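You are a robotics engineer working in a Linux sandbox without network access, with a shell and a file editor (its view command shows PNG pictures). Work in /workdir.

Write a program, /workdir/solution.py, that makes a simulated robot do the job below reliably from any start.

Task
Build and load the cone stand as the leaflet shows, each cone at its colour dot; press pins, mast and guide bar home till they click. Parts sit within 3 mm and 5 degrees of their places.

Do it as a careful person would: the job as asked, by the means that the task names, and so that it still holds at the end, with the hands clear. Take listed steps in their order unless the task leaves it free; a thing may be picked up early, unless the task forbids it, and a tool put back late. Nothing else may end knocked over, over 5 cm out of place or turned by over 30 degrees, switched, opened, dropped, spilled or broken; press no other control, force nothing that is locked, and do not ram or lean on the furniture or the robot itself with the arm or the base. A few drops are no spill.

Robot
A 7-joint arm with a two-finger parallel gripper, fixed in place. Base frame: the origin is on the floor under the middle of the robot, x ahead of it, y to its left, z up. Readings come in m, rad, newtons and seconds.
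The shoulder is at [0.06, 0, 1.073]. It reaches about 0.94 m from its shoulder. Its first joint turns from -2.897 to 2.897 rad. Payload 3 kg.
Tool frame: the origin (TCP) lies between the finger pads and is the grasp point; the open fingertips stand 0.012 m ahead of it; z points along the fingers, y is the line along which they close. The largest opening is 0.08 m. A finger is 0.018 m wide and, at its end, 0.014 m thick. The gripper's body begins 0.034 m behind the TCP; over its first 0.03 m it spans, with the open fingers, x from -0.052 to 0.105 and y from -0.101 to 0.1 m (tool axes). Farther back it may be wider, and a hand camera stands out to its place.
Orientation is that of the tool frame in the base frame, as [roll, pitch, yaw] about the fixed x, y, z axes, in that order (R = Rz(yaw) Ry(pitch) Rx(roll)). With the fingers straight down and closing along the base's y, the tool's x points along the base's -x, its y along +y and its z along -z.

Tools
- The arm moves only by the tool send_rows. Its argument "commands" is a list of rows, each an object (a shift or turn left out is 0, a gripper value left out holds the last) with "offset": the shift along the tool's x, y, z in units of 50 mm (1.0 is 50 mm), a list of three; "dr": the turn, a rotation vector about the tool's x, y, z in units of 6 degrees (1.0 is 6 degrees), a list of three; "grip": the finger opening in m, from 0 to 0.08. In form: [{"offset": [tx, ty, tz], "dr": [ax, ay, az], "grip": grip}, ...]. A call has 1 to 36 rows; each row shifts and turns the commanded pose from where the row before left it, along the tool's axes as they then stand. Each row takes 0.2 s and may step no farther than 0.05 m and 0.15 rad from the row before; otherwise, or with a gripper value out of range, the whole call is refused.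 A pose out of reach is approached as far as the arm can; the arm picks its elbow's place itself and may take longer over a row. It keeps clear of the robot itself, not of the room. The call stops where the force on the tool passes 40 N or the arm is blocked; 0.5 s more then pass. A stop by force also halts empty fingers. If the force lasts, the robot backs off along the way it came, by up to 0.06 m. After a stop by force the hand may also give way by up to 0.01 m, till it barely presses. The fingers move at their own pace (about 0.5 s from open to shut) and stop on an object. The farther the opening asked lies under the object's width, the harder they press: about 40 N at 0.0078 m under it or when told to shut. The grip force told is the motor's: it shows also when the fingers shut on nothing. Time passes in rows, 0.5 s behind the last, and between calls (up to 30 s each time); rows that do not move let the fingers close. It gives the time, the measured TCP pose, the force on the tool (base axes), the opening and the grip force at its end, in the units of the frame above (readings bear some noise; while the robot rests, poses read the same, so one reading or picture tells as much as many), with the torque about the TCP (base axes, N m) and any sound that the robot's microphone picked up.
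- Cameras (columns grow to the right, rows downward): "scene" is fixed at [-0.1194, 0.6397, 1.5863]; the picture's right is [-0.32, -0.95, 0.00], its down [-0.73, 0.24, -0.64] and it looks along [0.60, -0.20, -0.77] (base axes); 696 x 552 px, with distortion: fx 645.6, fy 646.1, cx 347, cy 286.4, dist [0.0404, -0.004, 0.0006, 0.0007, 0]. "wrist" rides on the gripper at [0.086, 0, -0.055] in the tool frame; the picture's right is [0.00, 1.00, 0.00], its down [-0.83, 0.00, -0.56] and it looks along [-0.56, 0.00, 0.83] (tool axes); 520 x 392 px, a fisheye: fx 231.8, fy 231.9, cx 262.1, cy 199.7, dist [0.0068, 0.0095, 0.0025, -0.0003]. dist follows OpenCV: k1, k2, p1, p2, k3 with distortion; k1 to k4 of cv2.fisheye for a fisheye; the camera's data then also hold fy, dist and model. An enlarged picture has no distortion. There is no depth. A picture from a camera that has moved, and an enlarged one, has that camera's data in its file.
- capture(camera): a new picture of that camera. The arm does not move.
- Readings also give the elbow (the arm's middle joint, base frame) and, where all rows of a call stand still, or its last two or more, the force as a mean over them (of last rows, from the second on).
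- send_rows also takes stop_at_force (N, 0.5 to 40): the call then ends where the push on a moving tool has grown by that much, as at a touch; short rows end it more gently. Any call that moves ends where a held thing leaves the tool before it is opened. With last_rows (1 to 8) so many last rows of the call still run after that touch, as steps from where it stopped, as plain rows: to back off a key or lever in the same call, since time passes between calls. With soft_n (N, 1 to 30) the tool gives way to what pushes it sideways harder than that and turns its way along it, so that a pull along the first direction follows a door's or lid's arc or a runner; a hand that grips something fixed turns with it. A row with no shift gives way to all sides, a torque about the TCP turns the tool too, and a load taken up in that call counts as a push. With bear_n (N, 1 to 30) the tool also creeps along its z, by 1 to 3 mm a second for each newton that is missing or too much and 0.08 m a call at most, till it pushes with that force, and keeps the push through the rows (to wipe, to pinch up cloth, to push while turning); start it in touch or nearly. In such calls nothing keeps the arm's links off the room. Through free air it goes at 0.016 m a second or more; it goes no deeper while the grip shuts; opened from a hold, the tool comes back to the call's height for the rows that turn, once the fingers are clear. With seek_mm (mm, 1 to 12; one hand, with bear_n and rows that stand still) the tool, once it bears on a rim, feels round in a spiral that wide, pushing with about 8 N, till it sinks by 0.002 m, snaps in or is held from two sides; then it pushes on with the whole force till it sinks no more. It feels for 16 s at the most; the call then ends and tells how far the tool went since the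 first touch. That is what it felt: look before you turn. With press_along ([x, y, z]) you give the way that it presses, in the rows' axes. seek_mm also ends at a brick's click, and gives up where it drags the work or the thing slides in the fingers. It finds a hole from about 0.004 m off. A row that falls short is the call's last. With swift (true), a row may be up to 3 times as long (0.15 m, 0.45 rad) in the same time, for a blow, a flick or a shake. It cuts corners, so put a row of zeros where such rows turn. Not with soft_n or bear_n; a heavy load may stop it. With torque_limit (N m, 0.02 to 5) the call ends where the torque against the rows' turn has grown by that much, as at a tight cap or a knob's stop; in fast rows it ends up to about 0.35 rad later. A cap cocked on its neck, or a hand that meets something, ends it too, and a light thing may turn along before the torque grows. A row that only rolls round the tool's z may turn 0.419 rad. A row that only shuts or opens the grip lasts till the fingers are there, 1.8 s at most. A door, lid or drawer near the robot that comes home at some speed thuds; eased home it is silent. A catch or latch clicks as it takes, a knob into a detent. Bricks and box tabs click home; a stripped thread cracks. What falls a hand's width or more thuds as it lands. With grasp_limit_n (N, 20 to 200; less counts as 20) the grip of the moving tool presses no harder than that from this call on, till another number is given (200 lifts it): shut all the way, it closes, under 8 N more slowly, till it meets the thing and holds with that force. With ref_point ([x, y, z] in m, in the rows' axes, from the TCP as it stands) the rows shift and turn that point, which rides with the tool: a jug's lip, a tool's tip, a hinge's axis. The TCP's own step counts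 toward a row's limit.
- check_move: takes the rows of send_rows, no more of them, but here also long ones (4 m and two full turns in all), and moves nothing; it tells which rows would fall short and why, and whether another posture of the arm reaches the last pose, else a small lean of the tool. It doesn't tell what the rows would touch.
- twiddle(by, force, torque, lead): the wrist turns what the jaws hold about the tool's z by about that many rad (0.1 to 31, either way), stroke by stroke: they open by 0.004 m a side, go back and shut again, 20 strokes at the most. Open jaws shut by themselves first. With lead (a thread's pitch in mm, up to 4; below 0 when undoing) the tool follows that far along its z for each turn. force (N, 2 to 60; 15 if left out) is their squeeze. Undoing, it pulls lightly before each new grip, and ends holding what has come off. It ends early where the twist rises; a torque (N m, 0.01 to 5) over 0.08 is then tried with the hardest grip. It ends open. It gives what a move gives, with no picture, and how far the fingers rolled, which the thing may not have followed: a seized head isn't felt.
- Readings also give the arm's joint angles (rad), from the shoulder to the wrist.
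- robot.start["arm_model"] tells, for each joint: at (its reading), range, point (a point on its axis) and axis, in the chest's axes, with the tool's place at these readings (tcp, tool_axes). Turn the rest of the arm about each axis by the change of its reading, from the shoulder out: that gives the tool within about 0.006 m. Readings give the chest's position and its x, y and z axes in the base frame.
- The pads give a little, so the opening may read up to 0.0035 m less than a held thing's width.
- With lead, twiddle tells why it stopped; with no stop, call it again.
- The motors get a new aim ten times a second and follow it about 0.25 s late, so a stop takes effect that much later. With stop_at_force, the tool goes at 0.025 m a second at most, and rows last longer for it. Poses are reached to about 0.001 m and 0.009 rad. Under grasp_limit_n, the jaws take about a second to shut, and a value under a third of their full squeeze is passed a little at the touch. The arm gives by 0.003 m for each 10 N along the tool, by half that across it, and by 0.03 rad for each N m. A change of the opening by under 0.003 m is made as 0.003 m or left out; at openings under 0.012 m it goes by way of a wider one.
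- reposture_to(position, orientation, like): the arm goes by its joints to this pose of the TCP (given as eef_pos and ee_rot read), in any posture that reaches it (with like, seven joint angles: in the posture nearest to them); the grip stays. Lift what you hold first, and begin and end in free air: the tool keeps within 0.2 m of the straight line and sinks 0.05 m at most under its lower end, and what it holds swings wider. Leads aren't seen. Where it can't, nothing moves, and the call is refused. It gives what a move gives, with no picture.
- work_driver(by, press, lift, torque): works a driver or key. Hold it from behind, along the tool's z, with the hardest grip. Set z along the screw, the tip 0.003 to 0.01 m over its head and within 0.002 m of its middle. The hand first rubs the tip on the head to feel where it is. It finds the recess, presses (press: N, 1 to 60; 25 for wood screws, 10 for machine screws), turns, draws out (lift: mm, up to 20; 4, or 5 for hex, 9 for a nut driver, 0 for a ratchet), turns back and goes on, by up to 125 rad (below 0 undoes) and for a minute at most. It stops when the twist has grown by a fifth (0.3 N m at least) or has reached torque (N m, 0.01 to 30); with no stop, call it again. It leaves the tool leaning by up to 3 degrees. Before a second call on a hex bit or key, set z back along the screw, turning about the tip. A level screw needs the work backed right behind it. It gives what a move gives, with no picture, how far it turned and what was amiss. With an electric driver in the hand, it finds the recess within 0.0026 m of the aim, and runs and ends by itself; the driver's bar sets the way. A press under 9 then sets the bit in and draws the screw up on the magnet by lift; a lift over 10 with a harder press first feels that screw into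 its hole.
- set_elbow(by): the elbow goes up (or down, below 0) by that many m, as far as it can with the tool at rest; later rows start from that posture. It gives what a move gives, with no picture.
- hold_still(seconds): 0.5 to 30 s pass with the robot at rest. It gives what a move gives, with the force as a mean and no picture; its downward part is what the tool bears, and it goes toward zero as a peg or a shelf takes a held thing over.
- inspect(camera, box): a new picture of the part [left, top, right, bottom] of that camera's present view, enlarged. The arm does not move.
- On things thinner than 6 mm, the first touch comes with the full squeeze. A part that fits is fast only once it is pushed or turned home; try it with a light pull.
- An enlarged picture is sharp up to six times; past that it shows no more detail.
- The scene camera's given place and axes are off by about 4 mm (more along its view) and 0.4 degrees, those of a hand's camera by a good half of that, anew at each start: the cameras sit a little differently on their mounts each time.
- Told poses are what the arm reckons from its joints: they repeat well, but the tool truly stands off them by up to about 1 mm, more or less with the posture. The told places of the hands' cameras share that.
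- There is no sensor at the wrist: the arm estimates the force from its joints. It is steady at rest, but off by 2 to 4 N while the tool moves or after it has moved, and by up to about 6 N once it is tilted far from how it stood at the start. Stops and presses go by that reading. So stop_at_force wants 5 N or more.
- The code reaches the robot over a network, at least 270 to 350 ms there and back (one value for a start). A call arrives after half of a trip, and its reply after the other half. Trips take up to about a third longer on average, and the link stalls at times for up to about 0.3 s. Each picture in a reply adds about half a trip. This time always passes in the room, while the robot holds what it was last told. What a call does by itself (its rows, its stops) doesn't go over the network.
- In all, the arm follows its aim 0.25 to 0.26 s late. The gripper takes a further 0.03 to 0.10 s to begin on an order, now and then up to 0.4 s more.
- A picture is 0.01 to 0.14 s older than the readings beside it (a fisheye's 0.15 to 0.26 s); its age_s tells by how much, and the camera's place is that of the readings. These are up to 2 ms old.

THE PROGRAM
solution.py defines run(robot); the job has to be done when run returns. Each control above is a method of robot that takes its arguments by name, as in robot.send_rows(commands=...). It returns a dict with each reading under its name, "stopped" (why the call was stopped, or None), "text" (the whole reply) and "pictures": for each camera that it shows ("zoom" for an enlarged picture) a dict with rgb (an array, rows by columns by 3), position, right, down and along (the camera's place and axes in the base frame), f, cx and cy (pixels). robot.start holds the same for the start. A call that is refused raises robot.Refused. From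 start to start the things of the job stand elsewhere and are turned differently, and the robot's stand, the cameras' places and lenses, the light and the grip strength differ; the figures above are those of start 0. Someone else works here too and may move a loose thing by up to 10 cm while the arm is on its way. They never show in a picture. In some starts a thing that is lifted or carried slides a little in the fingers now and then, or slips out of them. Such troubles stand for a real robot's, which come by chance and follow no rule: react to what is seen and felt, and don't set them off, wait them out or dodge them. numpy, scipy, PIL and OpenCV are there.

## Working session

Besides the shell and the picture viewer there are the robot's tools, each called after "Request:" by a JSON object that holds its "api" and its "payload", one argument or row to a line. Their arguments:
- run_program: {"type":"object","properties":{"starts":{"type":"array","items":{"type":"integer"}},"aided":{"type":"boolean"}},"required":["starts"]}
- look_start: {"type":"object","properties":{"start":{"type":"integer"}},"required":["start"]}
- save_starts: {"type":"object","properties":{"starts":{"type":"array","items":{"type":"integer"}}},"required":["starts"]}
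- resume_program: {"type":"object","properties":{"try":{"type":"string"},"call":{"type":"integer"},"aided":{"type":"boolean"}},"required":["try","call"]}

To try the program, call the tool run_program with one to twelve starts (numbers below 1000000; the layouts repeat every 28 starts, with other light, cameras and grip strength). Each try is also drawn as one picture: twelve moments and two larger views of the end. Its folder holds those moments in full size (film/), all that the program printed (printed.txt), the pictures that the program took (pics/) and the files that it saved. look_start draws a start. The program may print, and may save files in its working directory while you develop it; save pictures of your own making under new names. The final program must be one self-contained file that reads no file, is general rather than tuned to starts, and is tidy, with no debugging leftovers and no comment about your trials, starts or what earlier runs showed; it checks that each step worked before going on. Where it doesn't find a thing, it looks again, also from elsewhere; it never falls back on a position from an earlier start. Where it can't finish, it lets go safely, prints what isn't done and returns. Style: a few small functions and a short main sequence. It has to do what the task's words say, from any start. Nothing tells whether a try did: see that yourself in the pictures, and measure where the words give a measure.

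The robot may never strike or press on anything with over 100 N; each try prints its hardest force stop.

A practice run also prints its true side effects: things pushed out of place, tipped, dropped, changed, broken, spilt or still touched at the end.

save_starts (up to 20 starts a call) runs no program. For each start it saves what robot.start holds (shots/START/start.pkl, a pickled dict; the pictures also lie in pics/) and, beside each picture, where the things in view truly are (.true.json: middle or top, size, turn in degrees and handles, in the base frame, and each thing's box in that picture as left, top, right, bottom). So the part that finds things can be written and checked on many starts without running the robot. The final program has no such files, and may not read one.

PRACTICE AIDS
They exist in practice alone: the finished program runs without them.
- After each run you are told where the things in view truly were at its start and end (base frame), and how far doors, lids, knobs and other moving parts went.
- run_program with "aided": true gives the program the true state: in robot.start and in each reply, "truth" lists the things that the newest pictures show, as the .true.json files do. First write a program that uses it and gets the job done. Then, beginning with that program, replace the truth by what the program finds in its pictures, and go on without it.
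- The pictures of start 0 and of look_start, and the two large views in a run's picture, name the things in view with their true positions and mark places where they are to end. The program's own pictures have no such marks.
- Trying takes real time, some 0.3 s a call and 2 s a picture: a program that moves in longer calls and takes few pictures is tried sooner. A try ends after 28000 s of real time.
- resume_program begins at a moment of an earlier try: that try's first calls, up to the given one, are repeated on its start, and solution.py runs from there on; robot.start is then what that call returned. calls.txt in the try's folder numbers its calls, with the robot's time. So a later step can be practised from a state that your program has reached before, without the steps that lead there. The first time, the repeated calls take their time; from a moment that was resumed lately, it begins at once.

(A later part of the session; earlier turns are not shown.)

```bash
cd /workdir && cat src/60_base.py src/70_survey.py src/80_plan.py
```

```text
# ---------------------------------------------------------------- finding the base

MARKS = np.r_[HOLES, DOTS]
BASE_HEIGHT = 0.77  # roughly; the spacing of the marks tells it exactly


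def spots(view, size):
    """Pixels of the round spots, about `size` pixels wide, that stand out from a plain ground."""
    ground = cv2.medianBlur(view.rgb, 2 * int(1.5 * size) + 1)
    depth = 1 - (view.blurred(0.7) / (ground + 1.0)).min(-1)
    labels, found = ndimage.label(depth > 0.22)[0], [np.zeros((0, 2))]
    for number, box in enumerate(ndimage.find_objects(labels), 1):
        spot = labels[box] == number
        if 0.1 < spot.sum() / size ** 2 < 3 and spot.mean() > 0.55:
            weight = np.clip(depth[box] / np.percentile(depth[box][spot], 40) - 0.2, 0, 0.6)
            y, x = ndimage.center_of_mass(weight * ndimage.binary_dilation(spot))
            found.append([(x + box[1].start, y + box[0].start)])
    return np.concatenate(found)


def find_marks(view, height):
    """The base's rough pose from one picture and the pixels of its marks (nan where not seen), or None."""
    middle = view.on_level(np.array([view.rgb.shape[1::-1]]) / 2, height)
    pixels = spots(view, min(9 * MM * view.f[0] / view.pose.inv(middle)[0, 2], 40))
    places = view.on_level(pixels, height)
    colours = sample(view.blurred(0.7), pixels[None])[0].max(1) if len(pixels) else []
    best, most = None, 6
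    for a, b in itertools.permutations(places, 2):
        scale = np.linalg.norm(b - a) / np.linalg.norm(HOLES[3] - HOLES[0])
        if abs(scale - 1) < 0.08:
            base = Pose((a + b) / 2, np.c_[unit(b - a), np.cross(Z, unit(b - a)), Z])
            local = base.inv(places) / scale
            base.p = view.pose.p + (base.p - view.pose.p) / scale
            misses, index = cKDTree(local).query(MARKS)
            seen, on_base = misses < 4 * MM, (np.abs(local[:, :2]) < (0.145, 0.038)).all(1).sum()
            worth = 1.5 * seen.sum() - 0.5 * on_base
            if worth >= most and colours[index[:4]].mean() < colours[index[4:]].mean():
                best, most = (base, np.where(seen[:, None], pixels[index], np.nan)), worth
    return best


def base_guesses(arm):
    """Rough poses of the base: from the scene camera, then from both cameras as the arm swings over the table."""
    start, views = arm.pose, [View(arm.robot.start["pictures"]["scene"])]
    for bearing in (20, 50, 80, -10, -40, None):
        yield from (found[0] for found in (find_marks(view, BASE_HEIGHT) for view in views) if found)
        if bearing is not None:
            arm.go(Pose((0, 0, 0), turn(Z * bearing * DEG)) @ Pose(start.p + 0.05 * X, facing(0)))
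            views = [View(arm.robot.capture(camera="scene")["pictures"]["scene"]),
                     arm.look(arm.pose(grid((-0.2, 0.05), (-0.2, 0.2), [0.25])))]


def measure_base(guess, sightings):
    """The base's pose and how the camera sits on its mount, from the marks seen from several sides."""
    def base_at(x):
        return guess.nudged(np.r_[x[6:9], 0, 0, x[9]])

    def misses(x):
        marks, errors = base_at(x)(MARKS), []
        for view, pixels in sightings:
            view.pose = view.told.nudged(x[:6])
            errors.append((view.pixels(marks) - pixels) / view.f * view.pose.inv(marks)[:, 2:])
        return np.r_[np.nan_to_num(np.ravel(errors)) / MM, x[:6] / 0.02]

    x = least_squares(misses, np.zeros(10), loss="soft_l1", f_scale=0.3, x_scale=MM).x
    return base_at(x), x[:6], np.percentile(np.abs(misses(x)), 90) * MM


# ---------------------------------------------------------------- finding things on the table

def tints(view, base):
    """A picture's colours in the terms of COLOURS."""
    logs = np.log(view.blurred(0.7) + 8)
    board = view.pixels(base(grid(np.arange(-0.38, 0.38, 0.01), np.arange(-0.14, 0.16, 0.01), [BOARD])))
    logs -= np.median(sample(logs, board[None])[0, view.shows(board)], axis=0)
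    return logs @ np.array([[1, -1, 0], [0, -1, 1], [1 / 3, 1 / 3, 1 / 3]], "f4").T


def novelty(now, before):
    """How surely each pixel has changed between the tints of two pictures from one place."""
    around = np.ones((3, 3))
    change = np.maximum(np.maximum(now - cv2.dilate(before, around), cv2.erode(before, around) - now), 0)
    return cv2.GaussianBlur(np.minimum(np.linalg.norm(change * np.float32([12, 12, 6]), axis=-1), 1), (0, 0), 0.8)


def streaks(tint):
    """How clearly and which way a picture is streaked at each pixel: a vector at twice the angle of the slope."""
    y, x = np.gradient(tint[..., 2])
    across, diagonal, total = (cv2.GaussianBlur(one, (0, 0), 1.5) for one in (x * x - y * y, 2 * x * y, x * x + y * y))
    return np.dstack([across, diagonal]) / (total[..., None] + 0.05 ** 2)


class Volume:
    """The space over the table, and how each cell of it looks in pictures from several sides."""
    CELL, CORNER, SIZE = 5 * MM, np.array([-0.56, -0.24, TABLE]), (240, 130, 28)

    def __init__(self, base, views, before=()):
        self.base, self.views, self.tints = base, views, [tints(view, base) for view in views]
        self.changes = [novelty(now, then) for now, then in zip(self.tints, before)]
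        self.cells = self.CORNER + self.CELL * np.moveaxis(np.indices(self.SIZE), 0, -1)
        points = base(self.cells.reshape(self.SIZE[0], -1, 3))
        self.pixels = [view.pixels(points).astype("f4") for view in views]
        self.weights = np.float32([view.shows(pixels) * 0.3 / np.linalg.norm(points - view.pose.p, axis=-1)
                                   for view, pixels in zip(views, self.pixels)]).reshape(-1, *self.SIZE)

    def votes(self, images):
        return np.reshape([sample(*pair) for pair in zip(images, self.pixels)], self.weights.shape) * (self.weights > 0)

    def poll(self, images, doubt=0.3):
        return (self.votes(images) * self.weights).sum(0) / (doubt + self.weights.sum(0))

    def likeness(self, colour):
        middle, tolerance = np.float32(COLOURS[colour])
        return [np.exp(-0.7 * np.square(np.square((tint - middle) / tolerance)).sum(-1)) for tint in self.tints]

    def search(self, like, inside, outside, rests, least):
        """Poses, best first, that put the points `inside` on high values of `like` and those `outside` on low ones."""
        like = np.pad(np.moveaxis(like, 2, 0), ((0, 0), (60, 60), (60, 60)), "edge")

        def mean_at(points):
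            index = np.round((points - Z * TABLE) / self.CELL).astype(int) + (60, 60, 0)
            return sum(like[np.clip(k, 0, len(like) - 1), i:i + self.SIZE[0], j:j + self.SIZE[1]]
                       for i, j, k in index) / len(index)

        worth = np.array([mean_at(rest(inside)) - mean_at(rest(outside)) for rest in rests])
        best = worth.max(0)
        peaks = np.argwhere((best == ndimage.maximum_filter(best, 9)) & (best > least))
        return [self.base @ rests[worth[:, i, j].argmax()].shifted(self.cells[i, j, 0] * (1, 1, 0))
                for i, j in sorted(peaks, key=lambda peak: -best[tuple(peak)])]

    def guesses(self, kind, count, levels=(BOARD, TABLE)):
        """Where parts of a kind seem to stand or lie, going by their colour."""
        like, yaws = self.poll(self.likeness(kind.colour)), [turn(Z * a * DEG) for a in range(0, 360, 10)]
        if kind is BAR:
            along, top = np.arange(-0.125, 0.126, 0.01), [0.025]
            inside = grid(along, [0], top)
            outside = np.r_[grid(along, (-0.015, 0.015), top), grid([-0.14, 0.14] * 8, [0], top)]
            ways = [[Pose(Z * z, turn(Z * a * DEG)) for z in levels for a in range(0, 180, 4)]]
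            like, count = like * (np.abs(self.cells[..., :2]) > (0.17, 0.055)).any(-1), 1
        else:
            some = np.random.default_rng(0).choice(len(kind.shape.at), 80)
            at, outward = kind.shape.at[some], unit(kind.shape.face_a + kind.shape.face_b)[some]
            inside, outside = at - 3 * MM * outward, at + 10 * MM * outward
            lying = [Pose(Z * (z + kind.width / 2), R @ turn(X * np.pi / 2)) @ Pose(-Z * kind.length / 2)
                     for z in levels for R in yaws]
            ways = [[Pose(Z * z) for z in levels], lying][:1 if kind is PAD else 2]
        return [Part(kind, pose) for rests in ways for pose in self.search(like, inside, outside, rests, 0.12)[:count]]

    def newness(self, part):
        """How much the pictures have changed where they show a part."""
        return np.mean([sample(change, view.pixels(part.skin[None, ::5])) for change, view in zip(self.changes, self.views)])

    def rods(self, kind, count):
        """Where thin parts of a kind seem to lie at any angle, going by the streaks that are new."""
        images = [streaks(tint) * (change * (view.hidden == 0))[..., None]
                  for tint, change, view in zip(self.tints, self.changes, self.views)]
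        length, random = np.ptp(kind.shape.skin @ kind.long_way), np.random.default_rng(0)

        def worth(middles, ways):
            line, total = middles[:, None] + ways[:, None] * np.linspace(-0.5, 0.5, 13)[:, None] * length, 0
            for view, image in zip(self.views, images):
                pixels = view.pixels(line)
                x, y = np.moveaxis(unit(np.diff(pixels, axis=1)), -1, 0)
                seen = sample(image, (pixels[:, 1:] + pixels[:, :-1]) / 2)
                total += seen[..., 0] * (y * y - x * x) - seen[..., 1] * 2 * x * y
            return np.sqrt(np.maximum(total, 0) / len(images)).mean(1)

        odds = self.poll([np.linalg.norm(image, axis=-1) for image in images], 1).astype(float).ravel() ** 4 + 1e-12
        middles = self.base(random.choice(self.cells.reshape(-1, 3), 10000, p=odds / odds.sum()))
        ways = unit(random.normal(size=middles.shape))
        for scale in np.geomspace(10, 1, 40) * MM:
            across, along, sway = random.normal(size=(3, 2, *ways.shape)) * scale
            middles = np.concatenate([middles, *(middles + across / 2 + ways * along[..., :1] * 2)])
            ways = np.concatenate([ways, *unit(ways + sway * 2 / length)])
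            order = np.argsort(-worth(middles, ways))
            best = order[np.sort(np.unique(np.round(middles[order] / 0.012), axis=0, return_index=True)[1])[:500]]
            middles, ways = middles[best], ways[best]
        own = Pose(kind.shape.skin.mean(0), heading(kind.long_way)).inv
        return apart([Part(kind, Pose(middle, heading(way)) @ own) for middle, way in zip(middles, ways)])[:count]

    def cones_by_dots(self):
        """The kinds of cone in the order of the coloured dots."""
        white = np.array(COLOURS["white"][0])
        seen = np.median([sample(tint, view.pixels(self.base(DOTS))[None])[0] for view, tint in zip(self.views, self.tints)], 0)
        return max(itertools.permutations(CONES), key=lambda order: (
            unit((seen - white)[:, :2]) * unit(([COLOURS[kind.colour][0] for kind in order] - white)[:, :2])).sum())

    def furniture(self):
        """Points on top of the leaflet and the basket, which are found by how they cover the table."""
        x, y = np.moveaxis(self.cells[..., 0, :2], -1, 0)
        covered = (1 - self.votes(self.likeness("table")).max(0)[..., 0]) * ((np.abs(x) > 0.395) | (y > 0.175)) * (y > 0)
        basket = covered * (self.poll(self.likeness("green"))[..., :16].max(2) > 0.4) > 0.5
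        basket = ndimage.binary_opening(ndimage.binary_closing(basket, iterations=3), np.ones((12, 12)))
        tops = self.cells[basket, 0][:, None] + block((-4, 4), (-4, 4), (99, 100), 2)
        rests = [Pose(Z * TABLE, turn(Z * a * DEG)) for a in range(-30, 31, 2)]
        along = np.arange(-0.2, 0.21, 0.01)
        leaflet = self.search((covered * ~basket * (np.abs(x) < 0.4))[..., None], grid(along, (0.008, 0.03), [0]),
                              np.r_[grid(along, [-0.008], [0]), grid((-0.22, 0.22), (0.01, 0.02, 0.03, 0.04), [0])],
                              rests, 0.25)
        sheet = block((-215, 215), (0, 305), (0, 1), 1.5) @ turn(X * 60 * DEG).T
        return np.concatenate([self.base(tops.reshape(-1, 3)), *(pose(sheet) for pose in leaflet[:1])])


def jolted(part, random):
    """Another pose in which a part would look much the same."""
    kind, centre = part.kind, part.skin.mean(0)
    size = np.linalg.norm(part.skin - centre, axis=1).max()
    R = turn(random.normal(size=3) * (0.8 if kind is HOLDER else 9 * MM / size))
    if not kind.round:
        R = R @ turn(part.pose.R @ kind.long_way * random.uniform(0, 2 * np.pi))
    pose = (part.flipped if kind.round and random.random() < 0.5 else part).pose
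    shift = (random.normal(size=3) * 3 + part.pose.R @ kind.long_way * random.normal() * 6) * MM
    return Part(kind, Pose(centre + shift, R) @ Pose(-centre) @ pose)


def recognise(guess, views, tries, sure):
    """The part that fits best near a guess, and how well.  The tries end early once the fit is `sure`."""
    random = np.random.default_rng(0)
    best = refit(guess, views, (4, 4), (1 if guess.kind is BAR and not tries else 5, 6), 0.4 * MM)
    for number in range(tries):
        if best[1] > sure:
            break
        other = refit(jolted((guess, best[0], best[0])[number % 3], random), views, (4, 4), (10, 10), 0.4 * MM)
        best = max(best, other, key=lambda one: one[1])
    return best


def convincing(part, quality):
    return quality > (0.1 if part.kind is BAR else 0.13)


def find(homes, guesses, views, ground):
    """The parts that fit the wide pictures well near their homes or the guesses, best first."""
    found = [refit(home, views, (1.5, 0.3), (0.5, 1), 0.4 * MM) for home in homes]
    for guess in guesses:
        if not any(quality > 0.2 + 0.1 * (part.kind is HOLDER) and same_place(part, guess) for part, quality in found):
            found.append(recognise(guess, views, 0, 1))
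            if guess.kind is HOLDER and found[-1][1] > 0.1:
                found.append(recognise(found[-1][0], views, 30, 0.33))
    return apart(levelled(part, ground.base) for part, quality in sorted(found, key=lambda one: -one[1])
                 if convincing(part, quality) and ground.lift(part.skin, 2 * MM) > -6 * MM)


def levelled(part, base):
    """A part that all but stands or lies on the base, the board, the table or a peg is taken to do so."""
    part = max(part.ends, key=lambda end: end.pose.axis[2])
    kind, axis = part.kind, part.pose.axis
    R = heading(axis) if kind.round else part.pose.R
    rest = axis * (1, 1, 0) if kind.sunk else Z
    if angle(axis, rest) < 4 * DEG:
        R = swing(axis, rest) @ R
    part = Part(kind, Pose(part.middle, R) @ Pose(-Z * kind.length / 2))
    gaps = np.array([0, BOARD, TABLE, *PEGS[:kind is PAD, 2]]) - base.inv(part.skin)[:, 2].min()
    gap = min(gaps, key=abs)
    return Part(kind, part.pose.shifted(Z * gap)) if abs(gap) < 4 * MM and (part.lying or not kind.sunk) else part


def same_place(a, b):
    return a.kind is b.kind and np.linalg.norm(a.middle - b.middle) < 0.03


def apart(parts):
    """The parts, without those that are in the place of an earlier one."""
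    kept = []
    for part in parts:
        if not any(same_place(part, other) for other in kept):
            kept.append(part)
    return kept


# ---------------------------------------------------------------- planning

class Relief:
    """The height of all that stands on the table."""
    CELL, CORNER, SIZE = 2 * MM, np.array([-0.7, -0.5]), np.array([700, 550])

    def __init__(self, base, points):
        self.base, self.top, self.widened = base, np.full(self.SIZE, TABLE, "f4"), {}
        self.add(points)

    def add(self, points):
        points = self.base.inv(points)
        np.maximum.at(self.top, self.index(points), points[:, 2])

    def index(self, points):
        return tuple(np.clip((points[:, :2] - self.CORNER) / self.CELL, 0, self.SIZE - 1).astype(int).T)

    def lift(self, points, margin):
        """How far the points must be raised to be over all that comes within `margin` of them."""
        if margin not in self.widened:
            disc = cv2.getStructuringElement(cv2.MORPH_ELLIPSE, (2 * round(margin / self.CELL) + 1,) * 2)
            self.widened[margin] = cv2.dilate(self.top, disc)
        points = self.base.inv(points)
        return (self.widened[margin][self.index(points)] - points[:, 2]).max()


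def hand(opening):
    """Points on the hand, with some room to spare ahead of its body."""
    return np.concatenate([HAND + 2 * MM * Z, *fingers(opening)])


Choice = namedtuple("Choice", "cost pose rise")


def best_pose(joints, relief, poses, body, give):
    """Of the tool poses, raised by at most `give` where need be, the one with most room and the easiest posture."""
    choices = []
    for pose in (pose for pose in poses if pose.axis[2] < -0.45):
        points = pose(body)
        rise = max(relief.lift(points, 4 * MM) + 2 * MM, 0)
        if rise <= give:
            tight = sum(relief.lift(points, margin * MM) > rise - MM for margin in (6, 8, 10))
            choices.append(Choice(0.4 * tight + rise / (give + MM), pose.shifted(Z * rise), rise))
    if choices:
        reached, q, wrists = joints.solve([choice.pose.shifted(Z * up) for up in (0, 0.1) for choice in choices])
        effort = np.where(reached, joints.effort(q), np.inf).reshape(2, -1).max(0)
        choices = [choice._replace(cost=choice.cost + more) for choice, more, wrist in zip(choices, effort, wrists)
                   if more < np.inf and relief.lift(wrist, 10 * MM) < -10 * MM]
    return min(choices, key=lambda choice: choice.cost, default=Choice(np.inf, None, 0))


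def plan_release(joints, relief, load, seat):
    """The tool pose at which to let go of the load, a part in the tool's frame, so that it ends on its seat."""
    poses = [seat.pose @ spin @ load.pose.inv for spin in load.kind.spins]
    return best_pose(joints, relief, poses, hand(load.kind.opening), 14 * MM if seat.lying else load.kind.slide)


def squared(load):
    """A part in the tool's frame as the closing fingers leave it: midway between them and square to them."""
    axis, height = unit(load.pose.axis * (1, 0, 1)), load.pose.inv.p[2]
    squares = [Pose(load.pose(Z * height) * (1, 0, 1), np.c_[np.cross(Y, axis), Y, axis] @ turn(Z * spin * DEG))
               for spin in ([0] if load.kind.round else range(0, 360, 90))]
    return Part(load.kind, max(squares, key=lambda one: np.trace(one.R.T @ load.pose.R)) @ Pose(-Z * height))


Hold = namedtuple("Hold", "cost end tool give")


def holds(part, seat):
    """The ways to hold a part on its way to its seat; the straighter the hand stays, the less they cost."""
    kind, tilts = part.kind, np.arange(-150, 151, 10) * DEG
    for end, tilt, roll, (height, side) in itertools.product(part.ends, tilts, kind.rolls, kind.grips):
        first, last = (abs(abs(tilt) - angle(one.pose.axis, Z)) for one in (end, seat))
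        if max(first, last) < 63 * DEG:
            cost = (first ** 2 + last ** 2) / (35 * DEG) ** 2 + abs(roll) / 8 + 2 * (height != kind.grips[0][0])
            tool = Pose(Z * height, turn(Z * side * DEG) @ facing(0, tilt) @ turn(X * roll * DEG))
            fingertip = 12 * MM * np.cos(first) + 9.5 * MM * np.sin(first)
            yield Hold(cost, end, tool, fingertip - (1.5 if end.lying and (kind.thin or seat.lying) else 6) * MM)


def plan_grasp(joints, relief, part, seat):
    """The tool pose at which to take a part so that it can be set on its seat."""
    kind, best = part.kind, Choice(np.inf, None, 0)
    for hold in sorted(holds(part, seat), key=lambda hold: hold.cost):
        if hold.cost >= best.cost:
            break
        poses = [hold.end.pose @ spin @ hold.tool for spin in kind.spins]
        grasp = best_pose(joints, relief, poses, hand(kind.opening), hold.give)
        if hold.cost + grasp.cost < best.cost:
            release = plan_release(joints, relief, squared(Part(kind, grasp.pose.inv @ hold.end.pose)), seat)
            best = min(best, grasp._replace(cost=hold.cost + grasp.cost + release.cost), key=lambda one: one.cost)
    return best


def plan_push(joints, relief, part, shift):
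    """The tool pose from which shut fingers can push a lying part by a shift.  They may all but brush a wall."""
    way, skin, tips = unit(shift), part.skin, np.concatenate(fingers(0))
    tail = skin[skin @ way < (skin @ way).min() + 3 * MM]
    tail = np.r_[tail[:, :2].mean(0), max(tail[:, 2].min(), skin[:, 2].max() - 35 * MM)]
    body = np.r_[HAND, tips - 3.5 * MM * np.sign(tips) * (1, 1, 0)]
    for aside, (tilt, yaw) in itertools.product(np.array([0, 2, -2, 4, -4, 6, -6, 8, -8]) * MM,
                                                grid((0, 10, -10), range(0, 360, 90)) * DEG):
        R = facing(np.arctan2(way[1], way[0]) + yaw, tilt)
        front = tips[tips[:, 2] > 9 * MM - part.kind.width / 2] @ R.T
        pose = Pose(tail + np.cross(Z, way) * aside - way * ((front @ way).max() + 7 * MM) - Z * front[:, 2].min(), R)
        swept = np.concatenate(body + dotted(0 * shift, shift + way * 7 * MM, 6 * MM)[:, None] @ R)
        choice = best_pose(joints, relief, [pose], np.r_[body, swept], 3 * MM)
        if choice.pose:
            return choice.pose
    return None


def free_spots(relief, part, lying):
    """Places on the board, the roomiest and nearest first, where a part can be put down and taken up again."""
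    kind, lean, axis = part.kind, turn(Y * np.pi / 2 * lying), part.pose.axis
    R = turn(-Z * np.arctan2(axis[1], axis[0])) @ part.pose.R if lying and part.lying and not kind.round else lean
    rest = Pose((0, 0, 0), swing(R @ kind.long_way, R @ kind.long_way * (1, 1, not lying)) @ R) @ Pose(-Z * kind.length / 2)
    skin = rest(kind.shape.skin)
    tool = Pose(rest(Z * kind.grips[0][0]) + Z * 14 * MM * lying, lean @ facing(0, 50 * DEG * lying))
    body, floor = np.r_[skin, tool(hand(kind.opening))], BOARD - skin[:, 2].min()
    places = sorted(grid(np.arange(-0.36, 0.37, 0.03), np.arange(-0.12, 0.14, 0.03), [floor]), key=np.linalg.norm)
    yaws = (0, 180, 270, 225, 315, 90) if lying else (0,) if kind.round else (0, 90, 45, 135)
    for margin, place, yaw in itertools.product((30, 12), places, yaws):
        spot = Pose(place, turn(Z * yaw * DEG))
        if (np.abs(spot(skin[::20])[:, :2]) < (0.39, 0.15)).all() and relief.lift(relief.base(spot(body)), margin * MM) < MM:
            yield Part(kind, relief.base @ spot @ rest)


def route(joints, relief, start, goal, body, floor):
    """Stops on a way that goes straight up, across over all things and if it can over `floor`, and straight down."""
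    hub, (first, last) = relief.base(-0.06 * Y), (facing(yaw_of(pose.R)) for pose in (start, goal))
    detours = [[], [Pose(start.p, first), Pose(goal.p, last)], [Pose(hub, start.R), Pose(hub, goal.R)],
               [Pose(start.p, first), Pose(hub, first), Pose(hub, last), Pose(goal.p, last)]]
    for floor, detour in itertools.product((floor, TABLE), detours):
        marks = [start, *detour, goal]
        level = [Pose(pose.p * (1, 1, 0), pose.R) for pose in marks]
        bodies = [pose(body) for a, b in zip(level, level[1:]) for pose in [a, *joints.line(a, b, 0.01)]]
        height = max(*(relief.lift(points, 14 * MM) + 12 * MM for points in bodies),
                     hub[2] + floor - min(points[:, 2].min() for points in bodies))
        stops = [*(pose.shifted(Z * max(height - pose.p[2], 0)) for pose in marks), goal]
        if joints.allow([pose for a, b in zip(stops, stops[1:]) for pose in joints.line(a, b)]):
            return stops
    raise Trouble("the arm has no clear way there")
```

```bash
cd /workdir && cat src/85_bench.py src/90_job.py
```

```text
# ---------------------------------------------------------------- keeping track of the table

# Places over the base from which the whole board is seen: x and y in mm, and the hand's yaw and tilt in degrees.
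STATIONS = [(-150, 20, 15, 0), (-280, -90, 65, 0), (-90, -100, 90, 10), (100, -110, 90, 20), (290, -90, 115, 0),
            (150, 20, 200, 0)]
PERCH = Pose((0, -0.13, 0.3), facing(90 * DEG))
COUNTS = {PIN: 4, PAD: 4, HOLDER: 4, **dict.fromkeys(CONES, 1), MAST: 1, BAR: 1}
HOMES = {PIN: RACK, PAD: PEGS, MAST: [STAND]}


class Bench:
    """Knows where the base, the loose and the fitted parts and the furniture are, and steers the arm among them."""

    def __init__(self, robot):
        self.arm, self.loose, self.fitted, self.furniture = Arm(robot), [], [], np.zeros((0, 3))
        self.base = self.stations = self.posts = self.first_sight = None
        self.jobs = []  # what is still to be fitted, in the leaflet's order: a kind of part and its post
        self.load = self.origin = None  # what the fingers hold, in the tool's frame, and the pose where they took it
        self.suspects = []  # where the part in work may be if something goes wrong

    def relief(self, planned=(), without=()):
        parts = [part.skin for part in (*self.loose, *self.fitted) if part not in without]
        return Relief(self.base, np.concatenate([self.base(FIXTURES), self.furniture, *parts, *(part.skin for part in planned)]))

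    def target(self, kind, post):
        """A part as it is to end on a post: on or in one of the holes, or the socket."""
        return Part(kind, self.posts[post] @ Pose(Z * kind.seat))

    def missing(self, kind):
        return COUNTS[kind] - sum(part.kind is kind for part in self.loose + self.fitted)

    def travel(self, goal, **options):
        """Loads are carried low; the empty hand stays over the height of any loose part."""
        arm, perch = self.arm, self.base @ PERCH
        body, floor = (np.r_[hand(arm.opening), self.load.skin], TABLE) if self.load else (hand(0.08), 0.1)
        for stop in [perch, goal] if arm.askew and not self.load else [goal]:
            if not arm.go(*route(arm.joints, self.relief(), arm.pose, stop, body, floor), **options):
                raise Trouble("the arm was stopped on its way")
            if stop is perch:
                arm.straighten()

    def tour(self):
        for station in self.stations:
            self.travel(station, grip=0.08)
            yield

    def measure(self, guess):
        """Measure the base and the camera's mount from several sides; the wide pictures, or None if it is not there."""
        self.base, sightings, views = guess, [], []
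        self.stations = [guess @ Pose(np.array([x, y, 250]) * MM, facing(yaw * DEG, tilt * DEG))
                         for x, y, yaw, tilt in STATIONS]
        for _ in self.tour():
            views.append(self.arm.look())
            close = self.arm.look(guess(grid((-0.14, 0.14), (-0.05, 0.02), [0])))
            sightings += [(close, found[1]) for found in [find_marks(close, guess.p[2])] if found]
        if len(sightings) < 3:
            return None
        self.base, self.arm.mount, error = measure_base(guess, sightings)
        note("base", self.base.p * 1e3, len(sightings), error * 1e3)
        for view in views:
            view.pose = view.told.nudged(self.arm.mount)
        return views if error < 1.5 * MM else None

    def take_stock(self):
        """Find the base, the furniture and the parts, and list the jobs."""
        views = next(filter(None, map(self.measure, base_guesses(self.arm))), None)
        if not views:
            raise Trouble("the base is not to be found")
        keep("survey", views, self.base)
        volume, ground = Volume(self.base, views), self.relief()
        self.furniture, self.first_sight = volume.furniture(), volume.tints
        self.posts = [self.base @ Pose(place) for place in (*HOLES, SOCKET)]
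        self.jobs = [(kind, post) for kinds in ([PIN] * 4, [PAD] * 4, [HOLDER] * 4, volume.cones_by_dots())
                     for post, kind in enumerate(kinds)] + [(MAST, 4), (BAR, 4)]
        for kind, count in COUNTS.items():
            homes = [Part(kind, self.base @ Pose(home)) for home in HOMES.get(kind, [])]
            guesses = volume.guesses(kind, count + 1) if kind.colour else []
            self.loose += find(homes, guesses, views, ground)[:count]
        note("stock", *map(tell, self.loose))
        if any(map(self.missing, COUNTS)):
            self.search()

    def search(self):
        """Look over the table again, and then closely at each place where a missing part may be."""
        views = [self.arm.look() for _ in self.tour()]
        keep("survey", views, self.base, self.loose, self.fitted, self.suspects)
        guesses = self.suspects + [part for part in self.loose if part not in self.suspects
                                   and not convincing(*refit(part, views, (1.5, 1), (1, 1), 0.4 * MM))]
        self.loose = [part for part in self.loose if part not in guesses]
        for view, part in itertools.product(views, self.loose + self.fitted):
            view.hide(part.skin)
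        volume = Volume(self.base, views, self.first_sight)
        for kind in filter(self.missing, COUNTS):
            count = self.missing(kind) + 2
            guesses += volume.rods(kind, count) if kind.thin else volume.guesses(kind, count, (0, BOARD, TABLE))
        close = zip(*[[self.arm.look(guess.skin) for guess in guesses] for _ in self.tour()])
        close = list(close)
        keep("close", guesses, close)
        found = [recognise(guess, views, 30, 0.8 * guess.kind.clear) for guess, views in zip(guesses, close)]
        found = [(part, quality * self.credit(part, volume)) for part, quality in found]
        note("found", *[f"\n      {tell(guess)} -> {tell(part)} {quality:.2f}" for guess, (part, quality) in zip(guesses, found)])
        for part, quality in sorted(found, key=lambda one: -one[1]):
            known = any(same_place(part, other) for other in self.loose + self.fitted)
            if quality > 0.3 * part.kind.clear and self.missing(part.kind) and not known:
                self.loose.append(levelled(part, self.base))

    def credit(self, part, volume):
        """Straight edges can pass for a thin part, so one that has fallen over has to be new and to rest on something."""
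        if not part.kind.thin or abs(part.pose.axis[2]) > 0.995:
            return 1
        buried = Relief(self.base, self.base(FIXTURES)).lift(part.core[15:16], 0) > 2 * MM
        return 1.2 * volume.newness(part) * (not buried and self.relief().lift(part.core, 0) > -part.kind.width - MM)


# ---------------------------------------------------------------- handling one part

TOUCH = 8  # newtons


def pick(bench, part, grasp):
    """Look again at the part from close by and take it; False if it proves to lie the other way round."""
    arm, kind = bench.arm, part.kind
    note("PICK", tell(part), f"cost {grasp.cost:.2f} rise {grasp.rise * 1e3:.0f}", round(yaw_of((bench.base.inv @ grasp.pose).R) / DEG), round(angle(grasp.pose.axis, -Z) / DEG))
    above = part.skin[:, 2].max() + 20 * MM - grasp.pose(np.concatenate(fingers(kind.opening)))[:, 2].min()
    bench.travel(grasp.pose.shifted(Z * above), grip=kind.opening)
    views = arm.looks(part)
    seen, quality = refit(part, views, (3, 0.7), (1.5, 2), tries=6)
    note("pick", f"q {quality:.2f}", bench.base.inv.R @ (seen.middle - part.middle) * 1e3, angle(seen.pose.axis, part.pose.axis) / DEG)
    keep("pick", views, part, seen)
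    if quality < 0.2:
        raise Trouble("it is no longer where it was")
    if kind is PIN and not part.upright and refit(seen.flipped, views, (3, 0.7), (1.5, 2), tries=6)[1] > quality + 0.02:
        note("FLIP")
        part.pose = levelled(seen.flipped, bench.base).pose
        return False
    goal = (grasp.pose.shifted(seen.middle - part.middle) if kind.round and part.upright
            else seen.pose @ part.pose.inv @ grasp.pose)
    arm.go(Pose((*goal.p[:2], arm.pose.p[2]), goal.R))
    arm.go(goal.shifted(-Z * 3 * MM * (kind.thin and grasp.rise > 8 * MM)), stop_at_force=TOUCH)
    if arm.measured.p[2] > goal.p[2] + 2.5 * MM:
        raise Trouble("the fingers met something")
    arm.grip(kind.squeeze)
    tool = arm.measured
    note("grip", arm.opening, arm.reading["gripper_force"], (tool.p - goal.p) * 1e3)
    if not arm.holds(kind):
        raise Trouble("the fingers shut on nothing")
    end = min(seen.ends, key=lambda one: np.linalg.norm(one.pose(Z * kind.grips[0][0]) - tool.p))
    bench.loose.remove(part)
    bench.load, bench.origin = squared(Part(kind, tool.inv @ end.pose)), tool
    return True


def in_hand(arm, load):
    """The load as pictures show it in the fingers, where it may have slid or turned."""
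    kind, sway, pivot = load.kind, 6 if load.kind.round else 2.5, Pose(load.pose(Z * load.pose.inv.p[2]))
    if not arm.holds(kind):
        raise Trouble("it has slipped from the fingers")

    def near(pose, views, tries):
        shifts = (0.1 if kind.held else 1.5, 0.5, 3)  # the size of what is squashed does not tell how far off it is
        turns = (1.5, sway, 0) if kind.round else (0.3, sway, 0.5)
        frame = arm.pose @ Pose(pivot.p, turn(Y * np.arctan(load.pose.axis[0] / load.pose.axis[2]) * bool(kind.held)))
        return fit(kind.held or kind.shape, pose, views, frame, shifts, turns, tries=tries)

    views = arm.looks(Part(kind, arm.pose @ load.pose))
    pose, quality = near(arm.pose @ load.pose, views, 12)
    q0 = quality
    if quality < 0.8 * kind.clear:
        slips = [arm.pose @ pivot.nudged(slip) @ pivot.inv @ load.pose
                 for slip in grid([0], [0], np.arange(-5, 11, 5) * MM, [0], np.arange(-60, 61, 2 * sway) * DEG, [0])]
        wide = [arm.look(np.concatenate([slip(kind.shape.at[::20]) for slip in slips]))]
        rough = max((near(slip, wide, 0) for slip in slips), key=lambda one: one[1])[0]
        views = arm.looks(Part(kind, rough))
        pose, quality = max((pose, quality), near(rough, views, 12), key=lambda one: one[1])
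    new = Part(kind, arm.pose.inv @ pose)
    note("hand", f"q {q0:.2f} {quality:.2f}", (new.pose(Z * load.pose.inv.p[2]) - load.pose(Z * load.pose.inv.p[2])) * 1e3, (new.pose.p - load.pose.p) * 1e3, Rotation.from_matrix(new.pose.R @ load.pose.R.T).as_rotvec() / DEG, arm.opening, arm.reading["gripper_force"])
    keep("hand", views, Part(kind, arm.pose @ load.pose), Part(kind, pose))
    if quality < 0.2:
        raise Trouble("it is not to be seen in the fingers")
    return new


def hover(bench, seat, height):
    """Carry the load to some height over its seat and see how it sits in the fingers; the plan to release it."""
    for _ in range(3):
        planned, release = bench.load, plan_release(bench.arm.joints, bench.relief(), bench.load, seat)
        if release.pose is None:
            raise Trouble("there is no room to set it down")
        bench.travel(release.pose.shifted(seat.pose.axis * height * seat.upright + Z * (20 * MM - release.rise * bool(height))))
        bench.load = in_hand(bench.arm, planned)
        if angle(planned.pose.axis, bench.load.pose.axis) < 6 * DEG:
            return release
    raise Trouble("it keeps turning in the fingers")


def aligned(tool, load, target):
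    """The tool pose, turned as little as can be, that brings the load to the target."""
    now = tool @ load.pose
    R = swing(now.axis, target.pose.axis) @ now.R
    if not load.kind.round:
        R = max((target.pose.R @ spin.R for spin in load.kind.spins), key=lambda other: np.trace(other.T @ R))
    return Pose(target.pose.p, R) @ load.pose.inv


def insert(bench, target):
    """Line the load up over the target by sight and lower it with a light touch; the tool's pose once it is home."""
    arm, kind, up = bench.arm, target.kind, target.pose.axis
    entry = kind.entry - kind.seat
    for _ in range(3):
        rise = hover(bench, target, entry).rise
        seated, arm.clicked = aligned(arm.pose, bench.load, target), False
        arm.settle(seated.shifted(up * (entry + 8 * MM)))
        arm.ease(seated.shifted(up * (rise or -2 * MM)), stop_at_force=TOUCH)
        if kind is not PAD and abs(arm.measured.p[2] - seated.p[2] - entry) < 3 * MM:
            arm.feel(-up)
            note("seek", arm.reading["stopped"])
        note("down", f"{(arm.measured.p[2] - seated.p[2]) * 1e3:.1f} of {rise * 1e3:.1f}", (bench.base.inv.R @ (arm.measured(bench.load.pose.p) - target.pose.p))[:2] * 1e3, arm.reading["ft_force"], arm.clicked, round(yaw_of((bench.base.inv @ seated).R) / DEG), round(angle(seated.axis, -Z) / DEG))
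        if arm.measured.p[2] - seated.p[2] < kind.slide + 12 * MM:
            return seated
    raise Trouble("it does not go in")


def press(arm, seated):
    """Push down harder and harder, making up for how the arm bends, till it clicks."""
    for _ in range(9):
        if arm.clicked:
            break
        straight = Pose((*seated.p[:2], arm.measured.p[2]), seated.R)
        arm.go((straight @ arm.measured.inv @ arm.pose).shifted(-Z * 3 * MM))
        note("press", (arm.measured.p - seated.p) * 1e3, arm.reading["ft_force"], arm.clicked)
    arm.go(Pose((*seated.p[:2], arm.measured.p[2]), seated.R))


def let_go(bench):
    """Open the fingers and lift them clear; from under the guide bar they are drawn back first."""
    arm, kind = bench.arm, bench.load.kind
    arm.grip(max(kind.opening, arm.opening + 0.01))
    bench.load = None
    back = arm.pose.shifted(-arm.pose.axis * 0.03 * (kind is BAR))
    arm.go(back, Pose((*back.p[:2], arm.pose.p[2] + 0.06), back.R))


def check(bench, target):
    """See where the part that was just let go at the target has come to rest."""
    view = bench.arm.look(target.skin)
    seen, quality = refit(target, [view], (2, 1), (2, 2), tries=6)
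    note("check", f"q {quality:.2f}", bench.base.inv.R @ (seen.pose.p - target.pose.p) * 1e3, bench.base.inv.R @ seen.pose.axis / DEG)
    keep("check", [view], target, seen)
    if quality < 0.2:
        raise Trouble("it is not where it was put")
    bench.loose.append(seen)
    bench.suspects = [seen]
    return seen


def fit_part(bench, part, grasp, target):
    """Take a part to its target.  One that is held by the very fingertips is left to be pressed with a new grip."""
    bench.suspects = [part, target]
    if not pick(bench, part, grasp):
        return
    seated = insert(bench, target)
    pressed = part.kind.clicks and np.linalg.norm(bench.load.pose.inv.p[:2]) < 6 * MM
    if pressed:
        press(bench.arm, seated)
    let_go(bench)
    if not check(bench, target).sits_at(target) and (bench.arm.clicked or not part.kind.clicks):
        raise Trouble("it does not sit right")


def move_part(bench, part, grasp, spot):
    """Take a part to a free spot and lower it till it touches."""
    arm = bench.arm
    bench.suspects = [part, spot]
    if not pick(bench, part, grasp):
        return
    hover(bench, spot, 0)
    arm.go(aligned(arm.pose, bench.load, spot).shifted(Z * (20 * MM + 14 * MM * spot.lying)))
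    arm.go(aligned(arm.pose, bench.load, spot).shifted(-Z * 5 * MM), stop_at_force=TOUCH)
    let_go(bench)
    check(bench, spot)
    bench.loose[-1] = levelled(bench.loose[-1], bench.base)


def put_back(bench):
    """If the fingers still hold something, lower it where it was taken and let go."""
    arm = bench.arm
    if bench.load and arm.holds(bench.load.kind):
        with suppress(Trouble):
            bench.travel(bench.origin.shifted(Z * 35 * MM))
        arm.go(Pose((*arm.pose.p[:2], bench.origin.p[2]), arm.pose.R), stop_at_force=TOUCH)
        let_go(bench)
    bench.load = None


# ---------------------------------------------------------------- making room

def easy(part):
    """The most that a plan for a part should cost."""
    return 2.5 if part.upright else 10


def due(bench, kind):
    """The targets of the jobs up to the first one for a kind of part."""
    return [bench.target(*job) for job in bench.jobs[:[kind for kind, _ in bench.jobs].index(kind) + 1]]


def onward(bench, part, place):
    """The grasp that would take a loose part from some place to its target, once that is due."""
    *earlier, target = due(bench, part.kind)
    return plan_grasp(bench.arm.joints, bench.relief([*earlier, place], without=[part]), place, target)


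def within_reach(bench, part, without):
    """A grasp that would lift a part from where it is if some others were gone."""
    return plan_grasp(bench.arm.joints, bench.relief([part], without), part, part).pose


def set_aside(bench, part, keep_clear=()):
    """Move a part to a free spot from which it can go on easily, standing if that can be done."""
    room = bench.relief(due(bench, part.kind)[:-1], without=[part])
    for points in keep_clear:
        room.add(points)
    can_lie = part.lying if part.kind is BAR else part.kind is not PAD
    for lying in itertools.compress((False, True), (not part.kind.sunk, can_lie)):
        spots = [(onward(bench, part, spot).cost, spot) for spot in itertools.islice(free_spots(room, part, lying), 5 + 15 * lying)]
        for cost, spot in sorted(spots, key=lambda one: np.round(one[0])):
            grasp = plan_grasp(bench.arm.joints, bench.relief(), part, spot)
            if grasp.pose and cost < easy(spot):
                move_part(bench, part, grasp, spot)
                return True
    return False


def push(bench, part, start, end):
    """Push a part along with shut fingers, and see where it went."""
    arm, shift = bench.arm, end.p - start.p
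    bench.suspects = [part, Part(part.kind, part.pose.shifted(shift))]
    note("PUSH", tell(part), bench.base.inv.R @ shift * 1e3, (bench.base.inv @ start).p * 1e3, round(yaw_of((bench.base.inv @ start).R) / DEG), round(angle(start.axis, -Z) / DEG))
    bench.travel(start.shifted(Z * 0.04), grip=0)
    arm.look(part.skin)
    arm.settle(start.shifted(Z * 0.04))
    if arm.go(start, stop_at_force=TOUCH):
        arm.go(start.shifted(shift + unit(shift) * 7 * MM), stop_at_force=TOUCH)
    note("pushed", (bench.base.inv @ arm.measured).p * 1e3, arm.reading["stopped"])
    arm.go(arm.pose.shifted(Z * 0.03 - unit(shift) * 4 * MM))
    bench.search()


def plan_shove(bench, part, without):
    """The tool poses that push a part from a wall or a post and then take it.  What may roll is pushed lengthwise."""
    relief, along, flat = bench.relief(without=[part, *without]), unit((part.core[-1] - part.core[0]) * (1, 1, 0)), part.kind in (PAD, HOLDER)
    if part.lying or part.kind is BAR:
        ways = [sign * way for way in (bench.base.R[:, 0], along) if abs(way @ along) > 0.75 for sign in (1, -1)]
    else:
        ways = [bench.base.R @ turn(Z * bearing * DEG) @ X for bearing in range(0, 360 * flat, 45)]
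    inner = part.core[3:-3] if part.kind.thin else 0.85 * part.skin[::10] + 0.15 * part.middle
    for distance, way in itertools.product(np.arange(0.04, 0.3, 0.02), ways):
        moved = Part(part.kind, part.pose.shifted(way * distance))
        clear = relief.lift(np.concatenate(dotted(inner, inner + way * distance, 3 * MM)), 0) < 0
        level = abs(relief.lift(moved.middle[None], 0) - relief.lift(part.middle[None], 0)) < 2 * MM
        start = clear and level and plan_push(bench.arm.joints, relief, part, way * distance)
        grasp = start and within_reach(bench, moved, [part, *without])
        if grasp:
            return [start, start.shifted(way * distance), grasp]
    return []


def dig_out(bench, part):
    """Push a part to where it can be taken, or set aside the nearest loose part that keeps the hand from it."""
    poses, gone = plan_shove(bench, part, []), []
    if poses:
        push(bench, part, *poses[:2])
        return True
    for other in sorted(bench.loose, key=lambda other: np.linalg.norm(other.middle - part.middle))[1:13]:
        grasp = within_reach(bench, part, [*gone, other])
        poses = [grasp] * 2 if grasp else plan_shove(bench, part, [*gone, other])
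        if not poses:
            gone.append(other)
        elif set_aside(bench, other, [pose(hand(part.kind.opening)) for pose in poses + bench.arm.joints.line(*poses[:2])]):
            return True
    return False


def make_way(bench, parts):
    """Help on one of some parts that cannot go straight to their targets; False if there is no way to."""
    stuck = [part for part in parts if not within_reach(bench, part, [])]
    return any(set_aside(bench, part) for part in parts if part not in stuck) or any(dig_out(bench, part) for part in stuck)


# ---------------------------------------------------------------- the job

def book(bench, jobs):
    """Strike a job from the list if its part sits at its place and, where it has to, has clicked."""
    for part, (kind, post) in itertools.product(bench.loose, jobs):
        if part.sits_at(bench.target(kind, post)) and (bench.arm.clicked or not kind.clicks):
            bench.loose.remove(part)
            bench.fitted.append(part)
            bench.jobs.remove((kind, post))
            bench.arm.clicked = False
            if kind.sunk:
                bench.posts[post] = max(part.ends, key=lambda end: end.pose.axis[2]).pose @ Pose(-Z * kind.seat)
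            return True
    return False


def install(bench, jobs):
    """Work on the handiest of some jobs.  A part that has fallen on the base would be in the way, so it goes first."""
    targets, relief = [bench.target(*job) for job in jobs], bench.relief()
    parts = [part for part in bench.loose if part.kind in dict(jobs)]
    parts = [part for part in parts if (np.abs(bench.base.inv(part.core)[:, :2]) < (0.15, 0.03)).all(1).any()] or parts
    plans = [(part, plan_grasp(bench.arm.joints, relief, part, target), target) for part in parts
             for target in [min((one for one in targets if one.kind is part.kind), key=lambda one: not same_place(part, one))]]
    part, grasp, target = min(plans, key=lambda plan: plan[1].cost, default=(None, Choice(np.inf, None, 0), None))
    if grasp.cost < 10 or not make_way(bench, parts):
        if grasp.pose is None:
            bench.suspects = parts
            raise Trouble("it is not in sight and within reach")
        fit_part(bench, part, grasp, target)


def advance(bench):
    """Take one step; True if a job is done.  The cones and the mast would shut the guide bar in, so it is freed first."""
    jobs = [job for job in bench.jobs if job[0].shape is bench.jobs[0][0].shape]
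    if book(bench, jobs):
        return True
    bars = [part for part in bench.loose if part.kind is BAR and len(jobs) == 4 and jobs[0][0] in CONES]
    if not make_way(bench, [bar for bar in bars if onward(bench, bar, bar).cost > easy(bar)]):
        install(bench, jobs)
    return False


def do_next_job(bench):
    """Keep at it till one more part is fitted.  After any trouble the hand is emptied and the table searched."""
    troubles, upset = [], False
    for _ in range(20):
        try:
            if upset:
                put_back(bench)
                bench.search()
            upset = False
            if advance(bench):
                return
        except Trouble as trouble:
            note("TROUBLE", trouble)
            troubles, upset = [*troubles, str(trouble)], True
            if len(troubles) > 7 or troubles.count(str(trouble)) > 3:
                break
    raise Trouble(f"{bench.jobs[0][0].name}: " + "; ".join(dict.fromkeys(troubles or ["it does not go home"])))


def run(robot):
    bench = Bench(robot)
    try:
        bench.take_stock()
        while bench.jobs:
            do_next_job(bench)
        bench.travel(bench.base @ PERCH)
        print("The stand is built and loaded.")
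    except Trouble as trouble:
        put_back(bench)
        print(f"Stopped ({trouble}). Not fitted:", ", ".join(kind.name for kind, _ in bench.jobs) or "see above")
```

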